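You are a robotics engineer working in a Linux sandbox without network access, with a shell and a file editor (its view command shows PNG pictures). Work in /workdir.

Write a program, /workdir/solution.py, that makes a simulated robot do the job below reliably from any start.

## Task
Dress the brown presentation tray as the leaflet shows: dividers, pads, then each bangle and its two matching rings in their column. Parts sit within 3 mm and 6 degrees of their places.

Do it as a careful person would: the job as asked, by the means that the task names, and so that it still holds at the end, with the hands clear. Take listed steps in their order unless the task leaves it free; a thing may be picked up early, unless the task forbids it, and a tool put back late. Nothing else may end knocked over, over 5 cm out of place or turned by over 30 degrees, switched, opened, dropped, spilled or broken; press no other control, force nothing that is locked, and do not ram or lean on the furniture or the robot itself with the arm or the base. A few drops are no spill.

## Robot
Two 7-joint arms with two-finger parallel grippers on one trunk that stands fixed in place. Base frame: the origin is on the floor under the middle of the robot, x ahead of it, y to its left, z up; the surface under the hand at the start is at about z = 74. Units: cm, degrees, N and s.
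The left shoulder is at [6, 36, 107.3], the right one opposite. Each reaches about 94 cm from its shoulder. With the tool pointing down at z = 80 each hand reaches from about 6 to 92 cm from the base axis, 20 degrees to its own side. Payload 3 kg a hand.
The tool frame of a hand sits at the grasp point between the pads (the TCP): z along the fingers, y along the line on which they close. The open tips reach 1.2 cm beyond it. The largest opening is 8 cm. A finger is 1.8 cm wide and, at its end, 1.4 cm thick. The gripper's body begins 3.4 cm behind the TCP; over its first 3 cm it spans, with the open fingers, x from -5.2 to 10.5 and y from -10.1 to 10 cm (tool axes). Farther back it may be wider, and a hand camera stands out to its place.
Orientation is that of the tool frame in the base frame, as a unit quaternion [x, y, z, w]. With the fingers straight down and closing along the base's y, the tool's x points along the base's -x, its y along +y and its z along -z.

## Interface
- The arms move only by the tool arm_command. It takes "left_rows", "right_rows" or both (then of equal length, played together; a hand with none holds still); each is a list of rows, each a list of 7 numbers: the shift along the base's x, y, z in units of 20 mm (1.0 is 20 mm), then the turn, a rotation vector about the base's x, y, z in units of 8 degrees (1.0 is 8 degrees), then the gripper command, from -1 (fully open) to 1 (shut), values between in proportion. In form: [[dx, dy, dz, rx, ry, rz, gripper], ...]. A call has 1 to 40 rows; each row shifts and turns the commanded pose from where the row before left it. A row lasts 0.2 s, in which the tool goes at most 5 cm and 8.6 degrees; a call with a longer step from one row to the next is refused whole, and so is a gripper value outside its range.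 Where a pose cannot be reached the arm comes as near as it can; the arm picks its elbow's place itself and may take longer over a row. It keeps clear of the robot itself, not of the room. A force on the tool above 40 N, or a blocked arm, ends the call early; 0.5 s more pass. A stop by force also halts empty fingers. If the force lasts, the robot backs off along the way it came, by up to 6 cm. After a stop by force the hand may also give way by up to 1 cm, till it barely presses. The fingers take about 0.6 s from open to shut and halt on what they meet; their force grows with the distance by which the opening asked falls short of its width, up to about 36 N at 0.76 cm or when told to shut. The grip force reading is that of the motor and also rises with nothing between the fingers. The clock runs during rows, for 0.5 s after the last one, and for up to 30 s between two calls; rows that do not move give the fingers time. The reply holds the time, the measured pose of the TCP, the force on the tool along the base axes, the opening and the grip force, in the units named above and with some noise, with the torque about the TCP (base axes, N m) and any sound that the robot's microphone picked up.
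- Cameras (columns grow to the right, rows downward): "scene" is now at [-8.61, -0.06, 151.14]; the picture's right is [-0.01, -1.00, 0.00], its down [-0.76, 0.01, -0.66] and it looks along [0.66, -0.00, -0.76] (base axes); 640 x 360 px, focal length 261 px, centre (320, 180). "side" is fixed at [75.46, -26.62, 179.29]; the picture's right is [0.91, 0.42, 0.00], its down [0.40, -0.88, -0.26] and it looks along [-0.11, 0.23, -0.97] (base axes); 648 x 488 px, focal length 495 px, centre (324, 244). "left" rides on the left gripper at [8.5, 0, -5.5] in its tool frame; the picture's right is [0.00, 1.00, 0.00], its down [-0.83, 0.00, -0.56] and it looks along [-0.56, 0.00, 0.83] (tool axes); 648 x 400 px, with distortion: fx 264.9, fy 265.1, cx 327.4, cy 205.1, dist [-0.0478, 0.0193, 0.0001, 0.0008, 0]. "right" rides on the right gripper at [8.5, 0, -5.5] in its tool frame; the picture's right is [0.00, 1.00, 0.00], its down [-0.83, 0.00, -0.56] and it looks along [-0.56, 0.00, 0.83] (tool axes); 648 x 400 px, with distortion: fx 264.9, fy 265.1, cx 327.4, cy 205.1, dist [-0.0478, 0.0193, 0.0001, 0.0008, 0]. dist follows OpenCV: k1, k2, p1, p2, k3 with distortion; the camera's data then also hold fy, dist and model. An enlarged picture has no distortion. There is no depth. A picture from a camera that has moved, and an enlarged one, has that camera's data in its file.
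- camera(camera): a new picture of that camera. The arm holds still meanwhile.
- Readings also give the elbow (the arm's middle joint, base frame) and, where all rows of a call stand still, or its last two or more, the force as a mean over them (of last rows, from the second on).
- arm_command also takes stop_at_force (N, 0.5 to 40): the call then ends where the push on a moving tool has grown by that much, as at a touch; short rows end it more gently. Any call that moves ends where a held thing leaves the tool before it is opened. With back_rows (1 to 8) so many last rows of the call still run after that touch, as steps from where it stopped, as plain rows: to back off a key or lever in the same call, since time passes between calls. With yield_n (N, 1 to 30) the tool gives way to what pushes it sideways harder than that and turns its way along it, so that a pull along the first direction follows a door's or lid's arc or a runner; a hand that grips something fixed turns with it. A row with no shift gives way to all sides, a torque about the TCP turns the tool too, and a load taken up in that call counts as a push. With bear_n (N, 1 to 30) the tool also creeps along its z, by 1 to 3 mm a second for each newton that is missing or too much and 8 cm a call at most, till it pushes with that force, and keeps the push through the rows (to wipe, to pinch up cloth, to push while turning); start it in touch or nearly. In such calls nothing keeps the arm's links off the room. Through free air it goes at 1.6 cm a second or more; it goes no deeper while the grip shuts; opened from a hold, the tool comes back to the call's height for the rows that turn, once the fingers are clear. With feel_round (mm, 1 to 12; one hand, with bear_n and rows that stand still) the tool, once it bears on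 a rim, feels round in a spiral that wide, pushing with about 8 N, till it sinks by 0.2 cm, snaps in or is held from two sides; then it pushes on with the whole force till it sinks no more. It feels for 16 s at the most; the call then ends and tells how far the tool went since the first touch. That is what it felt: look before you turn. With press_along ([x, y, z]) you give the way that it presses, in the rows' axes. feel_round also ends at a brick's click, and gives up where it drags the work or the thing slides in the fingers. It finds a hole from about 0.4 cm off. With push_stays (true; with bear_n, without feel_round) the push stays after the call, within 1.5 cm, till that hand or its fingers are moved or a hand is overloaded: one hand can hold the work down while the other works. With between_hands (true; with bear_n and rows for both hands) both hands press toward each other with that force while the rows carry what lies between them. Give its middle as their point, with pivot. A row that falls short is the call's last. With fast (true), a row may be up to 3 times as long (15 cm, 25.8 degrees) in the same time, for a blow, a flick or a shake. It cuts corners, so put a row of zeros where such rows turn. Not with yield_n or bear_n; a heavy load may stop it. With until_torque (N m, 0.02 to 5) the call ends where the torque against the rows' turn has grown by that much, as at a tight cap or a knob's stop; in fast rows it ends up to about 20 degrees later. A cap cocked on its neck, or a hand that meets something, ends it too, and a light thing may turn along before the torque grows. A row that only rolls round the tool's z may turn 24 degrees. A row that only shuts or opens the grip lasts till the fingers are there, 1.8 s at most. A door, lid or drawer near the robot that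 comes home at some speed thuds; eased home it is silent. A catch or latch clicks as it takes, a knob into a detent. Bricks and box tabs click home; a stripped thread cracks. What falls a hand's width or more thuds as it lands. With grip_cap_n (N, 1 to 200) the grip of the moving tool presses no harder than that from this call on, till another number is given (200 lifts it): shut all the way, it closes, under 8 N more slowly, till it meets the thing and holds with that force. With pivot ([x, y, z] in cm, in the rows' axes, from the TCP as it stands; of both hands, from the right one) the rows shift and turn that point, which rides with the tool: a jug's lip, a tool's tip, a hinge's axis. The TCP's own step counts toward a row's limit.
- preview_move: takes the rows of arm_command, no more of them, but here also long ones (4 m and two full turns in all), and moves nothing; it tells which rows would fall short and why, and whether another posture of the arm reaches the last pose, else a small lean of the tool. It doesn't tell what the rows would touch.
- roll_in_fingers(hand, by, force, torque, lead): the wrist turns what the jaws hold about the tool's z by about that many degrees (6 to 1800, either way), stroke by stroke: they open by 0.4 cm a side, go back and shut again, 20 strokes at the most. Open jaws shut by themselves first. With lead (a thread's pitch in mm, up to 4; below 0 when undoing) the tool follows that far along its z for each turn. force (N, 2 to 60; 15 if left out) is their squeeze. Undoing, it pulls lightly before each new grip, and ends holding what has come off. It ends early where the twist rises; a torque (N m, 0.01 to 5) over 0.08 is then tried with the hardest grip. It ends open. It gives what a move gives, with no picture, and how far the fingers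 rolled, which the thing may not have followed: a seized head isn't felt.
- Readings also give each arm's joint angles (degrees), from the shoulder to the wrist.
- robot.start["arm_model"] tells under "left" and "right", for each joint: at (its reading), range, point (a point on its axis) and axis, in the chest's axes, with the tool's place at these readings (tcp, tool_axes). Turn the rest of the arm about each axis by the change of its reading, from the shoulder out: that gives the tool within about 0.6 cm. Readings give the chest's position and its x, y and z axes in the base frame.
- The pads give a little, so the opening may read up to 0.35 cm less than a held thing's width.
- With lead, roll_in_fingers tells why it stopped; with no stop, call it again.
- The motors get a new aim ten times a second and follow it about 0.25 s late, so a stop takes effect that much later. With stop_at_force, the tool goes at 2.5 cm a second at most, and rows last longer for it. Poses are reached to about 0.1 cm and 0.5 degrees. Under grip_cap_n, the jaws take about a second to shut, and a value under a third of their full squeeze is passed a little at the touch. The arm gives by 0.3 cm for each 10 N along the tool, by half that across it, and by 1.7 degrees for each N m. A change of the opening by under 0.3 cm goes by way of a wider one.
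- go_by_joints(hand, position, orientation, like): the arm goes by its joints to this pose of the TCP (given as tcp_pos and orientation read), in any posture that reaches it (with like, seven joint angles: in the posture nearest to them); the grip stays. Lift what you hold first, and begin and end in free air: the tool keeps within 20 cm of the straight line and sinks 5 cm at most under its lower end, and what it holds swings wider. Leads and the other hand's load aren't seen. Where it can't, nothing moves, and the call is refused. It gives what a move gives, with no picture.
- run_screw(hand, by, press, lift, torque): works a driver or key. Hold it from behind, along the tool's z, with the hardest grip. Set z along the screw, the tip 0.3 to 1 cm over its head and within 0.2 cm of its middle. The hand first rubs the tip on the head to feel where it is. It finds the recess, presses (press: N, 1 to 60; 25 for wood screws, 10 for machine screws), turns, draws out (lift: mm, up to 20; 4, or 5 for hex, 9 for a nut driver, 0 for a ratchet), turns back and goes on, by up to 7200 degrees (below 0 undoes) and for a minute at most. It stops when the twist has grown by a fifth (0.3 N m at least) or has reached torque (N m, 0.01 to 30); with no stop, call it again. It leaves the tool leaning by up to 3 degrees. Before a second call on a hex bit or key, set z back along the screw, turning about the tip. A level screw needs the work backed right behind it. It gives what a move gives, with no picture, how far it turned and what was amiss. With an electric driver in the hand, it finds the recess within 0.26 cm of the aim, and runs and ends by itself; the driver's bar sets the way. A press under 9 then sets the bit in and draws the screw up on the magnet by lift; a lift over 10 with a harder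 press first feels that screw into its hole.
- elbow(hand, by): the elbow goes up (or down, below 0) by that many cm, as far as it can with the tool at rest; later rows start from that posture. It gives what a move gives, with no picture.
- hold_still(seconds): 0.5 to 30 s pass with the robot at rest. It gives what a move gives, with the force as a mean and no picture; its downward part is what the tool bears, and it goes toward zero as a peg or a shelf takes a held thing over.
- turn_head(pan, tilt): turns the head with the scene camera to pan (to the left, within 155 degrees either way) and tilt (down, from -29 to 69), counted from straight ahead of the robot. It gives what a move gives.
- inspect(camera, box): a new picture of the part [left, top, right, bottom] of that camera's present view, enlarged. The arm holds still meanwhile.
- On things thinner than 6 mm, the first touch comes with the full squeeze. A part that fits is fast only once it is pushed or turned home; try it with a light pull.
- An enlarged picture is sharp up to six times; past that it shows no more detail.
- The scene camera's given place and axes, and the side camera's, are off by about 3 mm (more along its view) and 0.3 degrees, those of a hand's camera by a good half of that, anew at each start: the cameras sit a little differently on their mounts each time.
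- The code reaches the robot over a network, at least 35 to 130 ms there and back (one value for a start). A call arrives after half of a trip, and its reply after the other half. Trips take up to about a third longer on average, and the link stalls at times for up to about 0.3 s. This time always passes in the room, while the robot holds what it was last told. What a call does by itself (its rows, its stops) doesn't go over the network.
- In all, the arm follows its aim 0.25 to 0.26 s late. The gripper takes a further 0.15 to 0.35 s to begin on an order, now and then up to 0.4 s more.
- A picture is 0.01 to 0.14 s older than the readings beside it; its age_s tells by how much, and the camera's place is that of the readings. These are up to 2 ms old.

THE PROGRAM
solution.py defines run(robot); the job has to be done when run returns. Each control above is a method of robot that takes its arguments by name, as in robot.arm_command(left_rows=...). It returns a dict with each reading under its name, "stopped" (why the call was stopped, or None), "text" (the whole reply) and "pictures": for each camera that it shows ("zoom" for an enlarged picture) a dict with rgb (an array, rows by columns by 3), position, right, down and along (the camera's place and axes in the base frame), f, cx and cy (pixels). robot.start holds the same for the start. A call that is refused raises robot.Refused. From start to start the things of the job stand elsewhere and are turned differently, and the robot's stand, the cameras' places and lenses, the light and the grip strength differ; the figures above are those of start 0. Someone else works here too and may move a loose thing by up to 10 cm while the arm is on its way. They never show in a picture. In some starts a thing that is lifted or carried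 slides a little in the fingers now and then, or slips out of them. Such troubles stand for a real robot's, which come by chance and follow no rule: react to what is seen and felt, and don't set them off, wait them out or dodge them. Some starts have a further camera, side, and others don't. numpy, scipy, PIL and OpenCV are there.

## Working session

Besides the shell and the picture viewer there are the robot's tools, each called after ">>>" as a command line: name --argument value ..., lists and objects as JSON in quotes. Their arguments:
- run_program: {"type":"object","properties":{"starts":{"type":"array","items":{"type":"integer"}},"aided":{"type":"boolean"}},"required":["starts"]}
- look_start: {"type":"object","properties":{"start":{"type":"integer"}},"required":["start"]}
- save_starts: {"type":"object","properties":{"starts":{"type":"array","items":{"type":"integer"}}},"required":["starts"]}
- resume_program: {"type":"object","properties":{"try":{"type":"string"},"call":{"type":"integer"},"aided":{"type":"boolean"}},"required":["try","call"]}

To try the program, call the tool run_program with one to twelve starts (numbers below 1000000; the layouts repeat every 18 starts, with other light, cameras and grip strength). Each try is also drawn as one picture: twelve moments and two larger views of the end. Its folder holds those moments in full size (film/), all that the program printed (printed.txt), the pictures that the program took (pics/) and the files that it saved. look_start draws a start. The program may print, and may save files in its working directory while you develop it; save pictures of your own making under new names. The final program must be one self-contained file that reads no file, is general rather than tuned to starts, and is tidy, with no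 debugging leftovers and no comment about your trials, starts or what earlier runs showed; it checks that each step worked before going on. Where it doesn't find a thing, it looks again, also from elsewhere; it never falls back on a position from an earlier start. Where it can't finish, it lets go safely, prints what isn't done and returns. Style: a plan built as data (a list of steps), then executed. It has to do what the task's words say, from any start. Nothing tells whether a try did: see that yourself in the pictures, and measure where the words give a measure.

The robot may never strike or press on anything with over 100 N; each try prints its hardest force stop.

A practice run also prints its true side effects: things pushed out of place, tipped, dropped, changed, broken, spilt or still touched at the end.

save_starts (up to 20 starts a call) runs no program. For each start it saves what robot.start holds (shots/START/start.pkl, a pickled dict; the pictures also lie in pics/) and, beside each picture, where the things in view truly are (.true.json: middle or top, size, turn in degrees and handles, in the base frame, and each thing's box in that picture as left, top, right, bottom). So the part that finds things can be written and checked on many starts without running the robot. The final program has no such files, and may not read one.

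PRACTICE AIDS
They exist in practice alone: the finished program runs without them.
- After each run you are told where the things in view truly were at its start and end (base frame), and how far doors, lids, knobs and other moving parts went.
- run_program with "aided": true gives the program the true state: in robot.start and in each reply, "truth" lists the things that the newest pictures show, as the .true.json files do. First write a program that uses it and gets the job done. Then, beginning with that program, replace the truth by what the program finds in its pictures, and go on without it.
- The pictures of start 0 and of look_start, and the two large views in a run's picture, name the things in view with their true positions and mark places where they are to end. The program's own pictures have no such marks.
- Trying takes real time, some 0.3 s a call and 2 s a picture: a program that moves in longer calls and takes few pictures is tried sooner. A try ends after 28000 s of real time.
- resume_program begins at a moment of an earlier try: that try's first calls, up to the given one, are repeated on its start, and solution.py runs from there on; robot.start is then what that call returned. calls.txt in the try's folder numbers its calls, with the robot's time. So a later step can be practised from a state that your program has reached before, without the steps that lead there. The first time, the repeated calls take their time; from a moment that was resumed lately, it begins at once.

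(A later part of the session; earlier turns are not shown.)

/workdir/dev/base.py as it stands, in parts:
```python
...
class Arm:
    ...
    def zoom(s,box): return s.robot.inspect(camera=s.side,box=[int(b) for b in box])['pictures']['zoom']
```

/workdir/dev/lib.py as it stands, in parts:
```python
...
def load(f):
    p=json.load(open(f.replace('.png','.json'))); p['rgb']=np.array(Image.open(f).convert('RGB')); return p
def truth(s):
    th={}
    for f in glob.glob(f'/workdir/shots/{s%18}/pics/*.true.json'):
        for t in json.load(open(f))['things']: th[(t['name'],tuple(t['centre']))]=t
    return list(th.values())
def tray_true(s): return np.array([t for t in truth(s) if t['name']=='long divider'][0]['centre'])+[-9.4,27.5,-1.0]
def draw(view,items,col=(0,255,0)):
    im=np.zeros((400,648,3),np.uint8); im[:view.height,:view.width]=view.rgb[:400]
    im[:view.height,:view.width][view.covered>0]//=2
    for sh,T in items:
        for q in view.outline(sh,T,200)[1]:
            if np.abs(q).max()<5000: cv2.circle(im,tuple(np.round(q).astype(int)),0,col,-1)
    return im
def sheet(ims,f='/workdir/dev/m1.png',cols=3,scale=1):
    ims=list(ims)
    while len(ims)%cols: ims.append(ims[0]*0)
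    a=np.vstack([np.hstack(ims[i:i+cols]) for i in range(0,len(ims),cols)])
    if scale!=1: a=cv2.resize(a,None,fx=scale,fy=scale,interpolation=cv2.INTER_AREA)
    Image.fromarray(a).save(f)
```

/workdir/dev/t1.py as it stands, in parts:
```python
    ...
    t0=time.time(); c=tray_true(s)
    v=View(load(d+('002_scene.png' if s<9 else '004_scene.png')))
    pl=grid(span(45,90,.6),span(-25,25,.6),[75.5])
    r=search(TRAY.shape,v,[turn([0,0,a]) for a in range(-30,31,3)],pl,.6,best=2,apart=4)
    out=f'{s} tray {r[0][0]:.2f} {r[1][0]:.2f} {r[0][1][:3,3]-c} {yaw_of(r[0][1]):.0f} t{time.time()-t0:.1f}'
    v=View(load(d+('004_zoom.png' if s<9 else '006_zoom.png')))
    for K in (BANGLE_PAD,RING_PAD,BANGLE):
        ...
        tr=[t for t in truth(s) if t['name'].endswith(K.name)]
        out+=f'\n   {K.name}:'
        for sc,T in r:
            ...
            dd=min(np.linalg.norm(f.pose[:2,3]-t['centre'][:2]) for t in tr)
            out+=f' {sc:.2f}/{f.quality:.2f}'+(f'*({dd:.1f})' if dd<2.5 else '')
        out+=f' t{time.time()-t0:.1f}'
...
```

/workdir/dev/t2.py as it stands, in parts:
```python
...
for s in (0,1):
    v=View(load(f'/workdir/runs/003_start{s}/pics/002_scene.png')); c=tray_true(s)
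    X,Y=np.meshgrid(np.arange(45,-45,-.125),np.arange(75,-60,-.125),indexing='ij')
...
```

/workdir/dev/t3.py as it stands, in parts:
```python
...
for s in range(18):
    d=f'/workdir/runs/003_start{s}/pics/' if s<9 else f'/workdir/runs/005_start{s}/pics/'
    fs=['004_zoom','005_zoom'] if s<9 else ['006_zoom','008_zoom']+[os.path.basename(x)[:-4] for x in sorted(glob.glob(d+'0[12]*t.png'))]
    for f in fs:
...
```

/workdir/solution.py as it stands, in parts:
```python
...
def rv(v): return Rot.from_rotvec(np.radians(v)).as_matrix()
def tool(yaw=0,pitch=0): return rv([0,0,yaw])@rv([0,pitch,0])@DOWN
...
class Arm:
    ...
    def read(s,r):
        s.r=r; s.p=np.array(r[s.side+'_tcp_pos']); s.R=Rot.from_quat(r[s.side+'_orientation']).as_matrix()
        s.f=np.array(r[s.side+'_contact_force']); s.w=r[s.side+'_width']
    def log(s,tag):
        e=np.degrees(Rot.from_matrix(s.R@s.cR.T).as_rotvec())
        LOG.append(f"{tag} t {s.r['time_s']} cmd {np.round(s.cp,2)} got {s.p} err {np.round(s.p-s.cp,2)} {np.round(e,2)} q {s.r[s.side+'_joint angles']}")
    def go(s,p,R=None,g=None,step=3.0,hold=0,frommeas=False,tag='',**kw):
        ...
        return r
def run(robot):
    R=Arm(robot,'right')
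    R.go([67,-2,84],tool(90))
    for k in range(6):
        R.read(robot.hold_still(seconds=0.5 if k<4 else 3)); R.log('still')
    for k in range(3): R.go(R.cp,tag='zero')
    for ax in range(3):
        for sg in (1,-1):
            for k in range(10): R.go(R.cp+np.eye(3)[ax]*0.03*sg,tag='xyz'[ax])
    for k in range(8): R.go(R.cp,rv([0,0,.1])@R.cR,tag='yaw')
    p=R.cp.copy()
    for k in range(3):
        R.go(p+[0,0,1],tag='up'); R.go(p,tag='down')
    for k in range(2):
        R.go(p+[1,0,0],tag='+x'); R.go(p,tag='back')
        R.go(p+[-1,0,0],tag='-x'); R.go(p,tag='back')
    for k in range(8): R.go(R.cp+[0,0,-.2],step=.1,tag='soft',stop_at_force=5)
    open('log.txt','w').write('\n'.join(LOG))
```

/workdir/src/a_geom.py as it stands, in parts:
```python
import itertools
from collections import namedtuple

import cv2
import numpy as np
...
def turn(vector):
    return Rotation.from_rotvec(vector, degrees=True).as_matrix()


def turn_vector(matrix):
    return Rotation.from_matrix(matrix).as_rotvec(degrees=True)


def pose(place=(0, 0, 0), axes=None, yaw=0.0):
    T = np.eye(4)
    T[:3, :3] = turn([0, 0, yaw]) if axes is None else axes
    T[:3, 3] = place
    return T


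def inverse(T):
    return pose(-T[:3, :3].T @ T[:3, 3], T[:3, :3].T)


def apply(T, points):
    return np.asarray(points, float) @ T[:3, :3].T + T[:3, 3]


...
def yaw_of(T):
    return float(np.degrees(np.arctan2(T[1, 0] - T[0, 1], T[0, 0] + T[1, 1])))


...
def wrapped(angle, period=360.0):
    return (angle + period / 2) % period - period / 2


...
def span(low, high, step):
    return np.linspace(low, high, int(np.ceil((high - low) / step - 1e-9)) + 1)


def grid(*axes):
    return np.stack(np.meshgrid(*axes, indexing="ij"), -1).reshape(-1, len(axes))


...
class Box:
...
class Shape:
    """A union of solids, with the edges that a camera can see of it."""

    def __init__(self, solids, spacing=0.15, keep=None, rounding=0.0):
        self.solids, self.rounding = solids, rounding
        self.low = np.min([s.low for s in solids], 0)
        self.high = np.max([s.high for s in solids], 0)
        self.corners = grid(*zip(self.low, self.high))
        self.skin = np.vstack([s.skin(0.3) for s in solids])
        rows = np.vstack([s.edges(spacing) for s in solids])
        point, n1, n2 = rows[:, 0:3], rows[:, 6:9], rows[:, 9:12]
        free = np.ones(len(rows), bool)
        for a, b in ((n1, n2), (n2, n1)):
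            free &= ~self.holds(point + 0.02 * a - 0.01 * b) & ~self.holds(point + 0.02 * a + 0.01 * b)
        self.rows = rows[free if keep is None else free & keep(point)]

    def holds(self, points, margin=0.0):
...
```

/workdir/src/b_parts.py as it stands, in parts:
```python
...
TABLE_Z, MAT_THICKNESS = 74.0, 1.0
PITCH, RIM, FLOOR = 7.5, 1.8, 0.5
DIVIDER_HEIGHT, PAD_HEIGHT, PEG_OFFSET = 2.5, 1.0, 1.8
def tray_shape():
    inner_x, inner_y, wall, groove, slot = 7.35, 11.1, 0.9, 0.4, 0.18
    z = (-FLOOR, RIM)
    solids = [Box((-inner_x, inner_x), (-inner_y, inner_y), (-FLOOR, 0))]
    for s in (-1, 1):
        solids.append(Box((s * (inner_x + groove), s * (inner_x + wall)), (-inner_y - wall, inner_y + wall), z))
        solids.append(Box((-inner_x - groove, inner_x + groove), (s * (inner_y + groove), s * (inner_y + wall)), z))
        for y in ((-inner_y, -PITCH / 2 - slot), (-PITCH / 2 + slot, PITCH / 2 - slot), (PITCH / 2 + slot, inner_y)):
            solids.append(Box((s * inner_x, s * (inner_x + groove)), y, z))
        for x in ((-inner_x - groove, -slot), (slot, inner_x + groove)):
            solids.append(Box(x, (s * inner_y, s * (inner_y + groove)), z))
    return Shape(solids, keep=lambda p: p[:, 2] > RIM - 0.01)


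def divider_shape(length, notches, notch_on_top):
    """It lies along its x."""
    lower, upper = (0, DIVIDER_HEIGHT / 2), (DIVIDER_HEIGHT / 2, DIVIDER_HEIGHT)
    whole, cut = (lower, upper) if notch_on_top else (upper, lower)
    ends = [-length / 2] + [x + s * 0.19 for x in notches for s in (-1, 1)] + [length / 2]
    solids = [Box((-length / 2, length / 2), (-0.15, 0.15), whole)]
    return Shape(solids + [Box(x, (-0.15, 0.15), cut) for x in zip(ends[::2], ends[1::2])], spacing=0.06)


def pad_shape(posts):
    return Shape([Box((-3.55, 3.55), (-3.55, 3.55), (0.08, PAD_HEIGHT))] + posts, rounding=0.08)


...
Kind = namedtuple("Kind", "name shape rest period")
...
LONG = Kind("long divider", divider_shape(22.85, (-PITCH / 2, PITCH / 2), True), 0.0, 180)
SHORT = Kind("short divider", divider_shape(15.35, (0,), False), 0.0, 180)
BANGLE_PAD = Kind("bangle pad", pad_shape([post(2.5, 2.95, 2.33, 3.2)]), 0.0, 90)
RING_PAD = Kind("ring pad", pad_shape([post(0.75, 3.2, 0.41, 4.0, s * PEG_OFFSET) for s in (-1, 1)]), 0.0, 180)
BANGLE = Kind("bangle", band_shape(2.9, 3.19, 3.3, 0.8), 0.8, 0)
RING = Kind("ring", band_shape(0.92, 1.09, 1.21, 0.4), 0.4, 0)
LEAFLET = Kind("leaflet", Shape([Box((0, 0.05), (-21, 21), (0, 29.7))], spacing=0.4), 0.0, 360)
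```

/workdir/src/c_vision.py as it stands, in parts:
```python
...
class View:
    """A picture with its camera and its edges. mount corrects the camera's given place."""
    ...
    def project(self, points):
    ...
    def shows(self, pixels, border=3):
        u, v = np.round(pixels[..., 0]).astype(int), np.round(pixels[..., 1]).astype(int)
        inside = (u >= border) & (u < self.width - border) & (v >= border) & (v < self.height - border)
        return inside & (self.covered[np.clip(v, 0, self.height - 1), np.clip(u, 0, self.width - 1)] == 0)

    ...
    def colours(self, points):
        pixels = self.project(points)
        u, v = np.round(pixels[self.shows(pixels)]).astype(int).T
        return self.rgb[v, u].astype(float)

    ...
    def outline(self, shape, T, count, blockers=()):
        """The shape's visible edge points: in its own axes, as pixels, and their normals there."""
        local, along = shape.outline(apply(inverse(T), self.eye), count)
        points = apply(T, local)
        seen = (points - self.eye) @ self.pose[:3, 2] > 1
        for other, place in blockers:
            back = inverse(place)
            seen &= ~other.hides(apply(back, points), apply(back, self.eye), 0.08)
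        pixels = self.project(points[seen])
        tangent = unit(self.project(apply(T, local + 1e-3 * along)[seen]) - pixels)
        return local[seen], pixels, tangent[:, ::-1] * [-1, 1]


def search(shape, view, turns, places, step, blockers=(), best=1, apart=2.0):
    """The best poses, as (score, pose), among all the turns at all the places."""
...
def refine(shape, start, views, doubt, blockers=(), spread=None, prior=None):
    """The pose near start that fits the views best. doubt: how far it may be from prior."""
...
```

View /workdir/dev/m1.png

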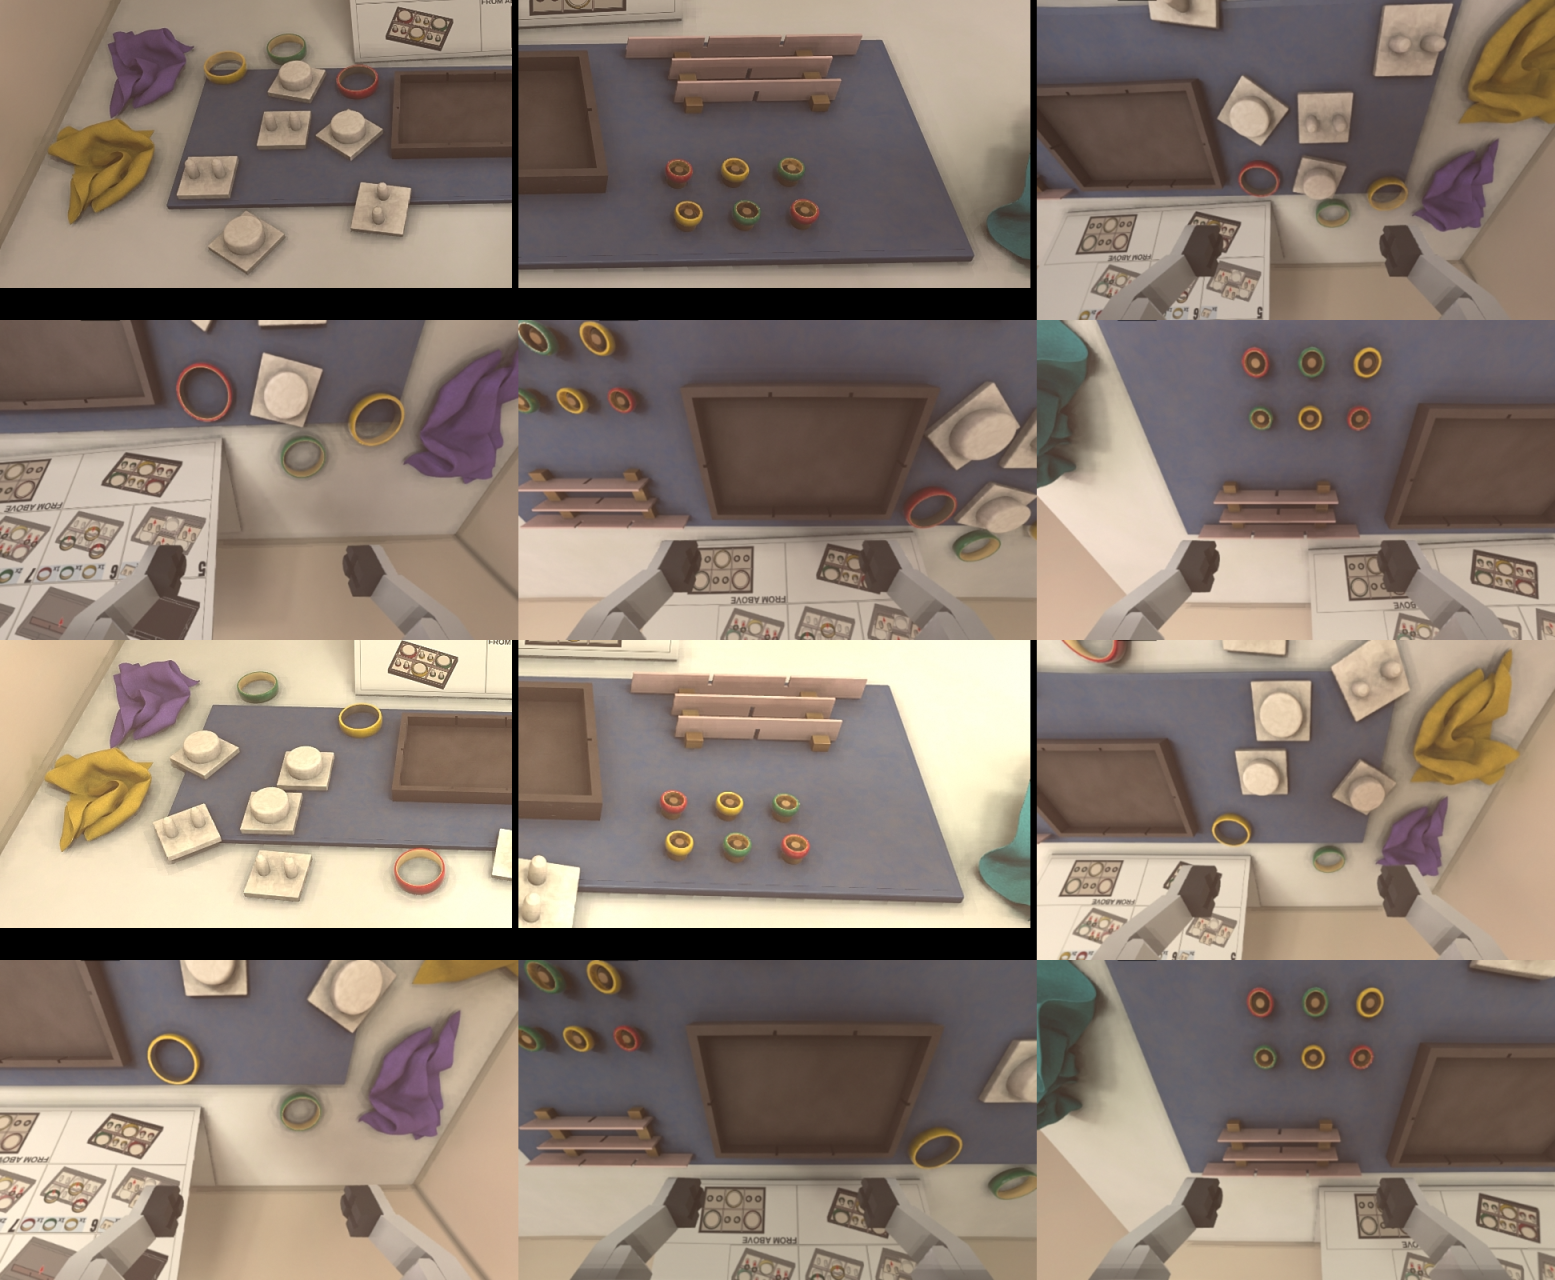

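```bash
cd /workdir && python - <<'EOF'
s=open('solution.py').read()
s=s[:s.index('def run(robot)')]+'''
def run(robot):
    import json
    L=Arm(robot,'left'); R=Arm(robot,'right'); R.go([40,-42,110])
    out=[]
    for yaw,g in ((0,-1),(0,0.6),(-90,0.6)):
        L.go([48,8,100],rv([0,40,0])@tool(yaw),g=g,hold=3)
        robot.inspect(camera='scene',box=[180,80,400,225])
        out.append([L.p.tolist(),L.R.tolist()])
    json.dump(out,open('poses.json','w'))
'''
open('solution.py','w').write(s)
EOF
```

```text
(no output)
```

>>> run_program --starts '[2]'

```text
start 2: the program ran to its end; ended at 10 s after 7 calls; force stops 0; side effects: none; picture: runs/008_start2/film.png
truly, at the start (base frame, cm): long divider middle [71.9, -22.5, 76.5], turned -90.0 degrees; short divider middle [65.5, -22.5, 76.5], turned -90.0 degrees; short divider middle [68.7, -22.5, 76.5], turned -90.0 degrees; bangle pad middle [41.1, 41.1, 75.6], turned -165.0 degrees; red resin bangle middle [63.9, 22.2, 75.8], turned -2.0 degrees; ring pad middle [56.5, 44.4, 77.0], turned -169.0 degrees; yellow resin ring middle [55.5, -18.5, 76.4], turned -90.0 degrees; yellow resin ring middle [50.5, -13.5, 76.4], turned -90.0 degrees; bangle pad middle [79.4, 37.0, 75.6], turned 108.0 degrees; green resin bangle middle [67.1, 44.6, 75.8], turned 38.0 degrees; ring pad middle [60.0, 33.1, 77.0], turned -90.0 degrees; red resin ring middle [50.5, -23.5, 76.4], turned -90.0 degrees; red resin ring middle [55.5, -13.5, 76.4], turned -90.0 degrees; bangle pad middle [42.2, 26.1, 75.6], turned 176.0 degrees; yellow resin bangle middle [69.3, 33.5, 75.8], turned -90.0 degrees; ring pad middle [42.4, 10.1, 76.5], turned -108.0 degrees
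truly, at the end (base frame, cm): long divider middle [71.9, -22.5, 76.5], turned -90.0 degrees; short divider middle [65.5, -22.5, 76.5], turned -90.0 degrees; short divider middle [68.7, -22.5, 76.5], turned -90.0 degrees; bangle pad middle [41.1, 41.1, 75.6], turned -165.0 degrees; red resin bangle middle [63.9, 22.2, 75.8], turned -2.0 degrees; ring pad middle [56.5, 44.4, 77.0], turned -169.0 degrees; yellow resin ring middle [55.5, -18.5, 76.4], turned -90.0 degrees; yellow resin ring middle [50.5, -13.5, 76.4], turned -90.0 degrees; bangle pad middle [79.4, 37.0, 75.6], turned 108.0 degrees; green resin bangle middle [67.1, 44.6, 75.8], turned 38.0 degrees; ring pad middle [60.0, 33.1, 77.0], turned -90.0 degrees; red resin ring middle [50.5, -23.5, 76.4], turned -90.0 degrees; red resin ring middle [55.5, -13.5, 76.4], turned -90.0 degrees; bangle pad middle [42.2, 26.1, 75.6], turned 176.0 degrees; yellow resin bangle middle [69.3, 33.5, 75.8], turned -90.0 degrees; ring pad middle [42.4, 10.1, 76.5], turned -108.0 degrees
```

```bash
cd /workdir/dev && cat > t4.py <<'EOF'
from lib import *
d='/workdir/runs/008_start2/'
P=json.load(open(d+'poses.json')); ims=[]
for k,f in enumerate(sorted(glob.glob(d+'pics/*zoom.png'))):
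    v=View(load(f)); H=pose(P[k][0],np.array(P[k][1])@np.diag([-1.,1,-1]))
    Z,Y=np.meshgrid(np.arange(16,-3,-.05),np.arange(-14,14,.05),indexing='ij')
    pts=np.stack([0*Y,Y,Z],-1) if k<2 else np.stack([Y,0*Y,Z],-1)
    q=v.project(apply(H,pts)).astype(np.float32)
    im=cv2.remap(v.rgb,q[...,0],q[...,1],cv2.INTER_CUBIC)
    for z in range(-2,16,2): cv2.line(im,(0,int((16-z)*20)),(560,int((16-z)*20)),(0,160,255),1) if z in (0,4,8,12) else None; cv2.putText(im,str(z),(2,int((16-z)*20)+4),0,.4,(255,0,0))
    for y in range(-12,13,2): cv2.line(im,(int((y+14)*20),365),(int((y+14)*20),380),(255,0,0)); cv2.putText(im,str(y),(int((y+14)*20)-8,362),0,.4,(255,0,0))
    ims.append(im)
sheet(ims,cols=3)
m=pickle.load(open('/workdir/shots/0/start.pkl','rb')); print(m['arm_model']['left']); print([k for k in m])
EOF
python t4.py
```

```text
{'at': [13.86, 12.76, 5.03, 99.75, -1.2, 67.54, 19.22], 'range': [[-164.0, 164.0], [-99.0, 99.0], [-164.0, 164.0], [6.0, 174.0], [-164.0, 164.0], [-33.0, 179.0], [-209.0, 119.0]], 'point': [[6.0, 36.0, 0.0], [6.0, 36.0, 0.0], [12.78, 34.33, 30.82], [20.39, 31.7, 29.0], [56.92, 19.14, 21.95], [56.92, 19.14, 21.95], [65.23, 16.24, 11.25]], 'axis': [[0.0, 0.0, -1.0], [0.2396, 0.9709, 0.0], [-0.2145, 0.0529, -0.9753], [0.3218, 0.9466, -0.0194], [-0.8725, 0.3044, 0.3821], [0.3294, 0.9442, 0.0], [0.0001, -0.0001, 1.0]], 'slides': [False, False, False, False, False, False, False], 'tcp': [65.23, 16.24, 1.25], 'tool_axes': [[-1.0, 0.0002, 0.0001], [0.0002, 1.0, 0.0001], [-0.0001, 0.0001, -1.0]]}
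['stopped', 'text', 'time_s', 'left_tcp_pos', 'left_orientation', 'left_contact_force', 'left_moment', 'left_width', 'left_grip_force', 'left_joint angles', 'left_elbow', 'right_tcp_pos', 'right_orientation', 'right_contact_force', 'right_moment', 'right_width', 'right_grip_force', 'right_joint angles', 'right_elbow', 'chest position', 'chest axes', 'head pan, tilt', 'pictures', 'arm_model']
```

View /workdir/dev/m1.png

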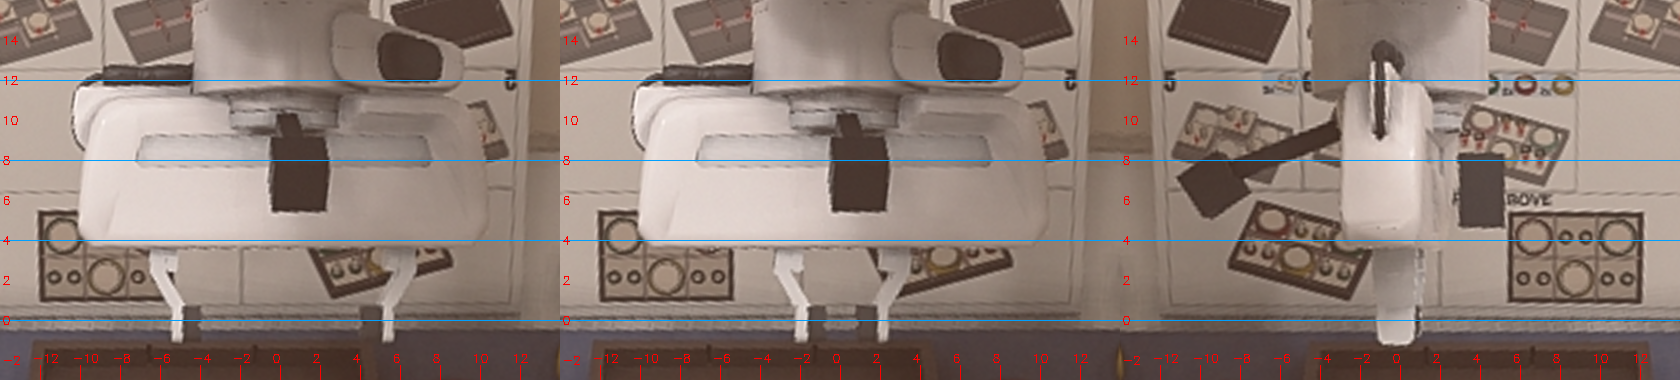

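```bash
cd /workdir && python - <<'EOF'
import re
p='src/a_geom.py'; s=open(p).read()
s=s.replace("from collections import namedtuple\n","from collections import namedtuple\nfrom dataclasses import dataclass\n")
s=s.replace('''    """A union of solids, with the edges that a camera can see of it."""

    def __init__(self, solids, spacing=0.15, keep=None, rounding=0.0):''','''    """A union of solids, with the edges that a camera can see of it.

    stress gives each edge point its weight, so that telling features count for more.
    """

    def __init__(self, solids, spacing=0.15, stress=None, rounding=0.0):''')
s=s.replace("s.skin(0.3) for s in solids","s.skin(max(0.3, 2 * spacing)) for s in solids")
s=s.replace('''        self.rows = rows[free if keep is None else free & keep(point)]
''','''        if stress:
            rows[:, 13] *= stress(point)
        self.rows = rows[free & (rows[:, 13] > 0)]
''')
open(p,'w').write(s)
p='src/b_parts.py'; s=open(p).read()
s=s.replace("return Shape(solids, keep=lambda p: p[:, 2] > RIM - 0.01)","return Shape(solids, stress=lambda p: p[:, 2] > RIM - 0.01)")
s=s.replace('''    return Shape(solids + [Box(x, (-0.15, 0.15), cut) for x in zip(ends[::2], ends[1::2])], spacing=0.06)
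''','''    solids += [Box(x, (-0.15, 0.15), cut) for x in zip(ends[::2], ends[1::2])]
    return Shape(solids, spacing=0.06, stress=lambda p: np.where(np.abs(p[:, :1] - ends).min(1) < 0.01, 4, 1))
''')
s=s.replace('''    return Shape([Box((-3.55, 3.55), (-3.55, 3.55), (0.08, PAD_HEIGHT))] + posts, rounding=0.08)''','''    base = Box((-3.55, 3.55), (-3.55, 3.55), (0.08, PAD_HEIGHT))
    return Shape([base] + posts, stress=lambda p: np.where(p[:, 2] > PAD_HEIGHT + 0.01, 2, 1), rounding=0.08)''')
s=s[:s.index('LEAFLET = ')]+'''LEAFLET = Kind("leaflet", Shape([Box((0, 0.05), (-21, 21), (0, 29.7))], spacing=0.4), 0.0, 360)
MAT = Kind("mat", Shape([Box((-14, 14), (-42, 42), (0, MAT_THICKNESS))], spacing=0.3), 0.0, 180)
DIVIDERS, PADS, BANDS = (LONG, SHORT), (BANGLE_PAD, RING_PAD), (BANGLE, RING)


@dataclass(eq=False)
class Thing:
    kind: Kind
    pose: np.ndarray
    colour: str = ""
    quality: float = 1.0

    @property
    def place(self):
        return self.pose[:3, 3]

    @property
    def points(self):
        return apply(self.pose, self.kind.shape.skin)

    def holds(self, points, margin=0.0):
        return self.kind.shape.holds(apply(inverse(self.pose), points), margin)

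    def hides(self, points, eye, margin=0.08):
        back = inverse(self.pose)
        return self.kind.shape.hides(apply(back, points), apply(back, eye), margin)


def copies(kind, T, step=15):
    """The poses that look the same as T."""
    return [T @ pose(yaw=angle) for angle in np.arange(0, 360, kind.period or step)]


def nearest_copy(kind, T, like):
    angle = yaw_of(inverse(T) @ like)
    return T @ pose(yaw=angle - wrapped(angle, kind.period) if kind.period else angle)
'''
open(p,'w').write(s)
p='src/c_vision.py'; s=open(p).read()
s=s.replace('''        for other, place in blockers:
            back = inverse(place)
            seen &= ~other.hides(apply(back, points), apply(back, self.eye), 0.08)
''','''        for other in blockers:
            seen &= ~other.hides(points, self.eye)
''')
s+='''

def colour_of(thing, view, blockers=()):
    """The colour of a bangle's or ring's resin; their inside is gilded."""
    skin = thing.kind.shape.skin
    radius = np.hypot(skin[:, 0], skin[:, 1])
    points = apply(thing.pose, skin[radius > radius.min() + 0.1])
    seen = ~thing.hides(points, view.eye, -0.03)
    for other in blockers:
        seen &= ~other.hides(points, view.eye)
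    red, green, blue = np.log(view.colours(points[seen]) + 10).T
    warm, sunny = red - green, green - blue
    tests = {"red": (warm > 0.38) & (sunny < 0.25),
             "green": (warm < 0.0) & (sunny > 0.05),
             "yellow": (warm > 0.1) & (warm < 0.38) & (sunny > 0.42)}
    shares = {colour: test.sum() / max(len(test), 8) for colour, test in tests.items()}
    shares["yellow"] /= 2
    colour = max(shares, key=shares.get)
    return colour if shares[colour] > 0.17 else ""


def turns_of(kind, any_way):
    """How a thing may lie: as it usually does, or any way that it can come to rest."""
    step = 4 if kind in DIVIDERS else 8
    level = [turn([0, 0, angle]) for angle in np.arange(0, kind.period or 1, step)]
    if not any_way:
        return level
    if kind in DIVIDERS:
        return level + [turn([0, 0, angle]) @ turn([90, 0, 0]) for angle in range(0, 360, step)]
    tilts = (25, 50, 90) if kind in BANDS else (20,)
    leans = [turn(turn([0, 0, way]) @ [tilt, 0, 0]) for tilt in tilts for way in range(0, 360, 30 if kind in BANDS else 60)]
    return level + [lean @ axes for lean in leans for axes in level]


def spot(kind, view, places, step, blockers=(), count=4, any_way=False):
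    """The things of a kind that the view shows at any of the places, best first."""
    size = float(np.linalg.norm(kind.shape.high[:2]))
    lean = 3 if kind in DIVIDERS else 8
    doubt = (0.6, 0.6, 0.7, lean, lean, 4)
    found = []
    for _, T in search(kind.shape, view, turns_of(kind, any_way), places, step, blockers, count, min(size, 2.0)):
        fit = refine(kind.shape, T, [view], doubt, blockers)
        thing = Thing(kind, fit.pose, quality=fit.quality * min(1.0, fit.seen / 0.5))
        if kind in BANDS:
            thing.colour = colour_of(thing, view, blockers)
        if thing.colour or kind not in BANDS:
            found.append(thing)
    return sorted(found, key=lambda thing: -thing.quality)


def clash(a, b):
    """Whether two sightings claim the same room."""
    if np.linalg.norm(a.place - b.place) > 25:
        return False
    return max(a.holds(b.points, 0.3).mean(), b.holds(a.points, 0.3).mean()) > 0.12
'''
open(p,'w').write(s)
EOF
cat > dev/t5.py <<'EOF'
from lib import *
import sys
for s in map(int,sys.argv[1:]):
    d=f'/workdir/runs/003_start{s}/pics/' if s<9 else f'/workdir/runs/005_start{s}/pics/'
    c=tray_true(s); print('start',s)
    v=View(load(d+('002_scene.png' if s<9 else '004_scene.png')))
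    t0=time.time()
    r=search(MAT.shape,v,[turn([0,0,a]) for a in (-3,0,3)],grid(span(c[0]-10,c[0]+10,.5),span(c[1]-15,c[1]+15,.5),[74]),.5,best=2,apart=4)
    f=refine(MAT.shape,r[0][1],[v],[.5,.5,.1,.1,.1,1]); print(' mat',[round(x[0],2) for x in r],f.pose[:3,3]-c,round(f.quality,2),end=' ')
    r=search(LEAFLET.shape,v,[turn([0,0,a])@turn([0,b,0]) for a in (-4,0,4) for b in range(14,40,3)],grid(span(c[0]+9,c[0]+30,.5),span(c[1]-15,c[1]+15,.5),[74]),.5,best=2,apart=4)
    f=refine(LEAFLET.shape,r[0][1],[v],[.5,.5,.5,1,3,2]); print(' leaflet',[round(x[0],2) for x in r],f.pose[:3,3]-c,turn_vector(f.pose[:3,:3]),round(f.quality,2),round(time.time()-t0,1))
    v=View(load(d+('005_zoom.png' if s<9 else '008_zoom.png')))
    for K in (LONG,SHORT,RING,BANGLE_PAD,RING_PAD):
        t0=time.time(); st=.25 if K is RING else .4
        pl=grid(span(c[0]-22,c[0]+14,st),span(c[1]-42,c[1]-12,st),[75.3+K.rest])
        tr=[t for t in truth(s) if t['name'].endswith(K.name)]
        o=f'   {K.name}:'
        for t in spot(K,v,pl,st,count=10 if K is RING else 4):
            dd=min(np.linalg.norm(t.place[:2]-q['centre'][:2]) for q in tr)
            o+=f' {t.colour[:1]}{t.quality:.2f}'+(f'*({dd:.1f})' if dd<2.5 else '')
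        print(o,f't{time.time()-t0:.1f}')
    v=View(load(d+('004_zoom.png' if s<9 else '006_zoom.png')))
    for K in (BANGLE_PAD,RING_PAD,BANGLE,RING,SHORT):
        t0=time.time(); st=.25 if K is RING else .4
        pl=grid(span(c[0]-28,c[0]+22,st),span(c[1]-10,c[1]+48,st),[74.7+K.rest])
        tr=[t for t in truth(s) if t['name'].endswith(K.name)]
        o=f'   {K.name}:'
        for t in spot(K,v,pl,st,count=7):
            dd=min(np.linalg.norm(t.place[:2]-q['centre'][:2]) for q in tr)
            o+=f' {t.colour[:1]}{t.quality:.2f}'+(f'*({dd:.1f})' if dd<2.5 else '')
        print(o,f't{time.time()-t0:.1f}')
EOF
cd dev && (OMP_NUM_THREADS=1 python t5.py 0 1 7 > o1.txt 2>&1 & OMP_NUM_THREADS=1 python t5.py 9 12 13 > o2.txt 2>&1; wait); cat o1.txt o2.txt
```

```text
start 0
 mat [0.64, 0.56] [-2.12 -0.2  -1.53] 0.6  leaflet [0.54, 0.49] [16.02  0.31 -1.22] [ 0.41 25.74  0.26] 0.7 1.2
   long divider: 0.51*(0.1) 0.49 0.49 0.27 t3.5
   short divider: 0.77*(0.2) 0.71*(0.2) 0.48 0.41 t2.2
   ring: y0.62*(0.8) y0.61*(0.7) r0.53*(0.8) r0.48*(0.7) g0.47 g0.43 t0.6
   bangle pad: 0.35 0.30 0.28 0.25 t0.8
   ring pad: 0.25 0.25 0.23 0.16 t1.3
   bangle pad: 0.69*(0.7) 0.66*(0.5) 0.66*(0.8) 0.56 0.53 0.46 0.34 t2.0
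   ring pad: 0.65*(0.9) 0.59*(0.7) 0.55*(0.8) 0.47 0.45 0.43 0.42 t4.1
   bangle: y0.68*(0.6) g0.65*(0.1) r0.51*(1.2) r0.49*(1.0) t0.7
   ring: t0.9
   short divider: 0.54 0.51 0.46 0.45 0.36 0.29 0.27 t8.7
start 1
 mat [0.64, 0.55] [-3.29  0.19 -1.41] 0.54  leaflet [0.53, 0.49] [16.24  5.81 -1.36] [ 0.79 27.99  1.93] 0.68 1.0
   long divider: 0.57*(0.4) 0.56 0.33 0.32 t4.2
   short divider: 0.81*(0.4) 0.77*(0.3) 0.49 0.43 t3.8
   ring: y0.61*(0.1) y0.59*(0.1) r0.52*(0.1) g0.48 r0.46*(0.0) g0.41 t0.9
   bangle pad: 0.34 0.33 0.30 0.29 t1.3
   ring pad: 0.33 0.32 0.26 0.19 t2.5
   bangle pad: 0.75*(0.5) 0.71*(0.6) 0.71*(0.7) 0.55 0.52 0.47 0.37 t3.2
   ring pad: 0.66*(0.7) 0.63*(0.6) 0.58*(1.3) 0.49 0.47 0.43 0.36 t5.2
   bangle: r0.70*(0.7) y0.66*(1.3) g0.64*(0.8) t0.8
   ring: y0.50 y0.33 t0.9
   short divider: 0.76 0.71 0.62 0.61 0.55 0.51 0.45 t10.6
start 7
 mat [0.57, 0.5] [-3.02  0.16 -1.41] 0.56  leaflet [0.55, 0.45] [14.03 -4.52 -1.2 ] [ 0.29 28.73  0.74] 0.62 1.7
   long divider: 0.50*(0.5) 0.41 0.37 0.29 t5.1
   short divider: 0.68*(0.9) 0.68*(0.2) 0.45 0.42 t4.1
   ring: y0.66*(0.5) y0.62*(0.4) r0.52*(0.2) g0.50 r0.50*(0.4) g0.49 t0.9
   bangle pad: 0.47 0.35 0.32 0.20 t1.4
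   ring pad: 0.44 0.37 0.36 0.22 t2.5
   bangle pad: 0.68*(0.7) 0.65*(0.6) 0.62 0.60*(1.3) 0.58 0.56 0.45 t3.4
   ring pad: 0.70*(0.1) 0.68*(0.3) 0.57*(1.2) 0.50 0.46 0.45 0.38 t5.2
   bangle: y0.72*(0.5) r0.68*(0.4) g0.65*(0.8) t0.8
   ring: y0.52 g0.48 t1.8
   short divider: 0.76 0.64 0.61 0.60 0.58 0.57 0.46 t10.9
start 9
 mat [0.62, 0.53] [-1.74  0.1  -1.47] 0.58  leaflet [0.55, 0.51] [17.08 -1.65 -1.71] [-1.97 22.06  3.56] 0.67 1.2
   long divider: 0.53*(0.7) 0.46 0.31 0.30 t3.4
   short divider: 0.76*(1.0) 0.75*(0.6) 0.46 0.46 t2.3
   ring: y0.73*(1.3) y0.70*(1.1) r0.58*(1.4) r0.56*(1.4) g0.55 g0.46 t0.6
   bangle pad: 0.33 0.32 0.30 0.18 t0.8
   ring pad: 0.35 0.30 0.20 0.15 t1.4
   bangle pad: 0.72*(0.6) 0.71*(0.8) 0.70*(1.1) 0.58 0.56 0.49 0.43 t1.9
   ring pad: 0.64*(0.9) 0.63*(1.0) 0.54*(0.7) 0.51 0.45 0.44 0.41 t4.3
   bangle: y0.69*(1.3) r0.65*(1.1) g0.61*(0.8) t0.8
   ring: t0.9
   short divider: 0.57 0.56 0.50 0.48 0.41 0.33 0.29 t8.5
start 12
 mat [0.6, 0.52] [-1.36  0.23 -1.46] 0.55  leaflet [0.52, 0.49] [17.92  0.17 -0.95] [ 0.47 25.18  1.33] 0.64 1.1
   long divider: 0.59*(1.4) 0.53 0.35 0.32 t3.6
   short divider: 0.79*(1.2) 0.76*(1.4) 0.53 0.45 t3.3
   ring: y0.70*(1.8) y0.68*(2.0) r0.57*(1.8) r0.55*(2.0) g0.53 g0.50 t0.8
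   bangle pad: 0.33 0.32 0.25 0.17 t1.3
   ring pad: 0.31 0.27 0.19 0.16 t2.3
   bangle pad: 0.71*(1.7) 0.68*(1.4) 0.65*(1.4) 0.64 0.57 0.35 0.32 t3.4
   ring pad: 0.67*(1.4) 0.62*(0.8) 0.50 0.43 0.42 0.35*(2.3) 0.32 t5.1
   bangle: r0.73*(1.0) y0.69*(1.5) g0.68*(1.2) t0.9
   ring: t1.1
   short divider: 0.65 0.55 0.54 0.51 0.48 0.38 0.36 t9.8
start 13
 mat [0.62, 0.53] [-2.42 -0.17 -1.58] 0.57  leaflet [0.54, 0.46] [15.75 -3.82 -1.19] [ 1.74 26.47  2.  ] 0.64 1.2
   long divider: 0.60*(0.5) 0.51 0.50 0.32 t4.9
   short divider: 0.79*(0.7) 0.78*(0.3) 0.56 0.51 t4.7
   ring: y0.72*(0.6) y0.71*(0.5) r0.63*(0.7) r0.62*(0.7) g0.58 g0.54 t0.9
   bangle pad: 0.40 0.33 0.31 0.27 t2.0
   ring pad: 0.44 0.36 0.31 0.20 t3.0
   bangle pad: 0.78*(0.8) 0.70*(0.5) 0.69*(0.6) 0.66 0.56 0.54 0.39 t3.6
   ring pad: 0.73*(0.7) 0.63*(0.6) 0.60*(0.4) 0.52 0.50 0.40*(1.6) 0.36 t4.7
   bangle: y0.68*(0.8) r0.67*(0.6) g0.61*(1.1) t0.8
   ring: y0.48 t1.1
   short divider: 0.76 0.60 0.54 0.53 0.49 0.43 0.28 t10.7
```

```bash
cd /workdir/dev && cat > t6.py <<'EOF'
from lib import *
import collections
st=collections.defaultdict(list); ims=[]
def chroma(c):
    l=np.log(c+10); return np.stack([l[...,0]-l[...,1],l[...,1]-l[...,2],l[...,1]],-1)
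def white(v):
    c=v.rgb[::4,::4].reshape(-1,3).astype(float); c=c[c.max(1)<250]; c=c[c[:,1]>np.percentile(c[:,1],85)]; return np.median(chroma(c),0)*[1,1,0]
for s in range(18):
    d=f'/workdir/runs/003_start{s}/pics/' if s<9 else f'/workdir/runs/005_start{s}/pics/'
    fs=['004_zoom','005_zoom'] if s<9 else ['006_zoom','008_zoom']+[os.path.basename(x)[:-4] for x in sorted(glob.glob(d+'0[12]*t.png'))]
    c0=tray_true(s)
    for f in fs:
        v=View(load(d+f+'.png')); cam=f.split('_')[1]
        W=white(View(load(d+'000_'+('scene' if cam=='zoom' else cam)+'.png'))); cam='zoom' if cam=='zoom' else 'hand'
        st['W',cam].append(W)
        seen=set()
        for t in truth(s)+[dict(name='tray',centre=c0)]:
            P=np.array(t['centre'])
            if (t['name'],round(P[0]),round(P[1])) in seen: continue
            seen.add((t['name'],round(P[0]),round(P[1])))
            if not v.shows(v.project(P),45): continue
            if 'pad' in t['name']:
                K=BANGLE_PAD if 'bangle' in t['name'] else RING_PAD; O=RING_PAD if K is BANGLE_PAD else BANGLE_PAD
                pl=grid(span(P[0]-2,P[0]+2,.3),span(P[1]-2,P[1]+2,.3),[P[2]-K.shape.high[2]/2])
                a=spot(K,v,pl,.3,count=1)[0]; b=spot(O,v,pl,.3,count=1)[0]
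                st['diff',K.name,cam].append(np.array([a.quality,b.quality,a.quality-b.quality]))
                if a.quality-b.quality<.03 and len(ims)<9: ims.append(draw(v,[(O.shape,b.pose)]))
            elif 'divider' in t['name']:
                K=LONG if 'long' in t['name'] else SHORT
                f_=refine(K.shape,pose(P-[0,0,1.25],yaw=90),[v],[.7,.7,.5,1,1,2]); a=Thing(K,f_.pose)
            elif t['name']=='tray': a=Thing(TRAY,pose(c0))
            else: continue
            p=a.points; p=p[~a.hides(p,v.eye,-.03)]; c=v.colours(p)
            st['paint',a.kind.name,cam].append(np.median(chroma(c),0)-W)
for k in sorted(st):
    a=np.array(st[k]); print(k,len(a),'min',a.min(0),'p5',np.percentile(a,5,axis=0),'med',np.median(a,0),'max',a.max(0))
v=View(load('/workdir/runs/003_start1/pics/002_scene.png')); c=tray_true(1)
ims=[draw(v,[(LEAFLET.shape,pose(c+[14.8,0,-1.5],turn([0,26,0])))])]+ims[:5]
sheet(ims,cols=3)
EOF
python t6.py
```

```text
('W', 'hand') 36 min [0.05 0.03 0.  ] p5 [0.05 0.03 0.  ] med [0.07 0.08 0.  ] max [0.16 0.14 0.  ]
('W', 'zoom') 36 min [0.   0.01 0.  ] p5 [0.03 0.01 0.  ] med [0.07 0.06 0.  ] max [0.12 0.15 0.  ]
('diff', 'bangle pad', 'hand') 29 min [0.6  0.39 0.09] p5 [0.61 0.4  0.11] med [0.67 0.48 0.19] max [0.93 0.76 0.27]
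('diff', 'bangle pad', 'zoom') 56 min [0.58 0.37 0.12] p5 [0.63 0.4  0.13] med [0.68 0.47 0.21] max [0.8  0.55 0.32]
('diff', 'ring pad', 'hand') 15 min [ 0.43  0.45 -0.04] p5 [ 0.51  0.51 -0.03] med [0.61 0.57 0.05] max [0.8  0.66 0.17]
('diff', 'ring pad', 'zoom') 57 min [0.47 0.45 0.  ] p5 [0.55 0.49 0.02] med [0.63 0.55 0.07] max [0.73 0.65 0.19]
('paint', 'bangle pad', 'hand') 29 min [0.04 0.03 4.64] p5 [0.04 0.04 4.75] med [0.06 0.05 5.05] max [0.09 0.08 5.22]
('paint', 'bangle pad', 'zoom') 56 min [0.01 0.03 4.74] p5 [0.03 0.03 4.84] med [0.06 0.06 5.04] max [0.07 0.08 5.31]
('paint', 'long divider', 'hand') 18 min [ 0.11 -0.05  4.34] p5 [ 0.12 -0.05  4.37] med [0.16 0.01 4.57] max [0.18 0.04 4.91]
('paint', 'long divider', 'zoom') 18 min [ 0.13 -0.    4.47] p5 [ 0.13 -0.    4.49] med [0.16 0.03 4.64] max [0.17 0.04 4.99]
('paint', 'ring pad', 'hand') 15 min [0.04 0.04 4.8 ] p5 [0.04 0.04 4.9 ] med [0.06 0.06 5.06] max [0.08 0.07 5.23]
('paint', 'ring pad', 'zoom') 57 min [0.01 0.02 4.79] p5 [0.02 0.03 4.88] med [0.06 0.06 5.07] max [0.07 0.08 5.44]
('paint', 'short divider', 'hand') 36 min [ 0.09 -0.06  4.28] p5 [ 0.11 -0.05  4.38] med [0.15 0.01 4.6 ] max [0.18 0.05 5.02]
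('paint', 'short divider', 'zoom') 36 min [ 0.11 -0.01  4.34] p5 [ 0.12 -0.01  4.42] med [0.15 0.03 4.63] max [0.19 0.05 5.05]
('paint', 'tray', 'hand') 27 min [ 0.12 -0.    4.09] p5 [0.12 0.01 4.16] med [0.15 0.05 4.41] max [0.17 0.1  4.62]
('paint', 'tray', 'zoom') 22 min [0.15 0.05 4.23] p5 [0.15 0.06 4.32] med [0.16 0.08 4.43] max [0.17 0.09 4.51]
```

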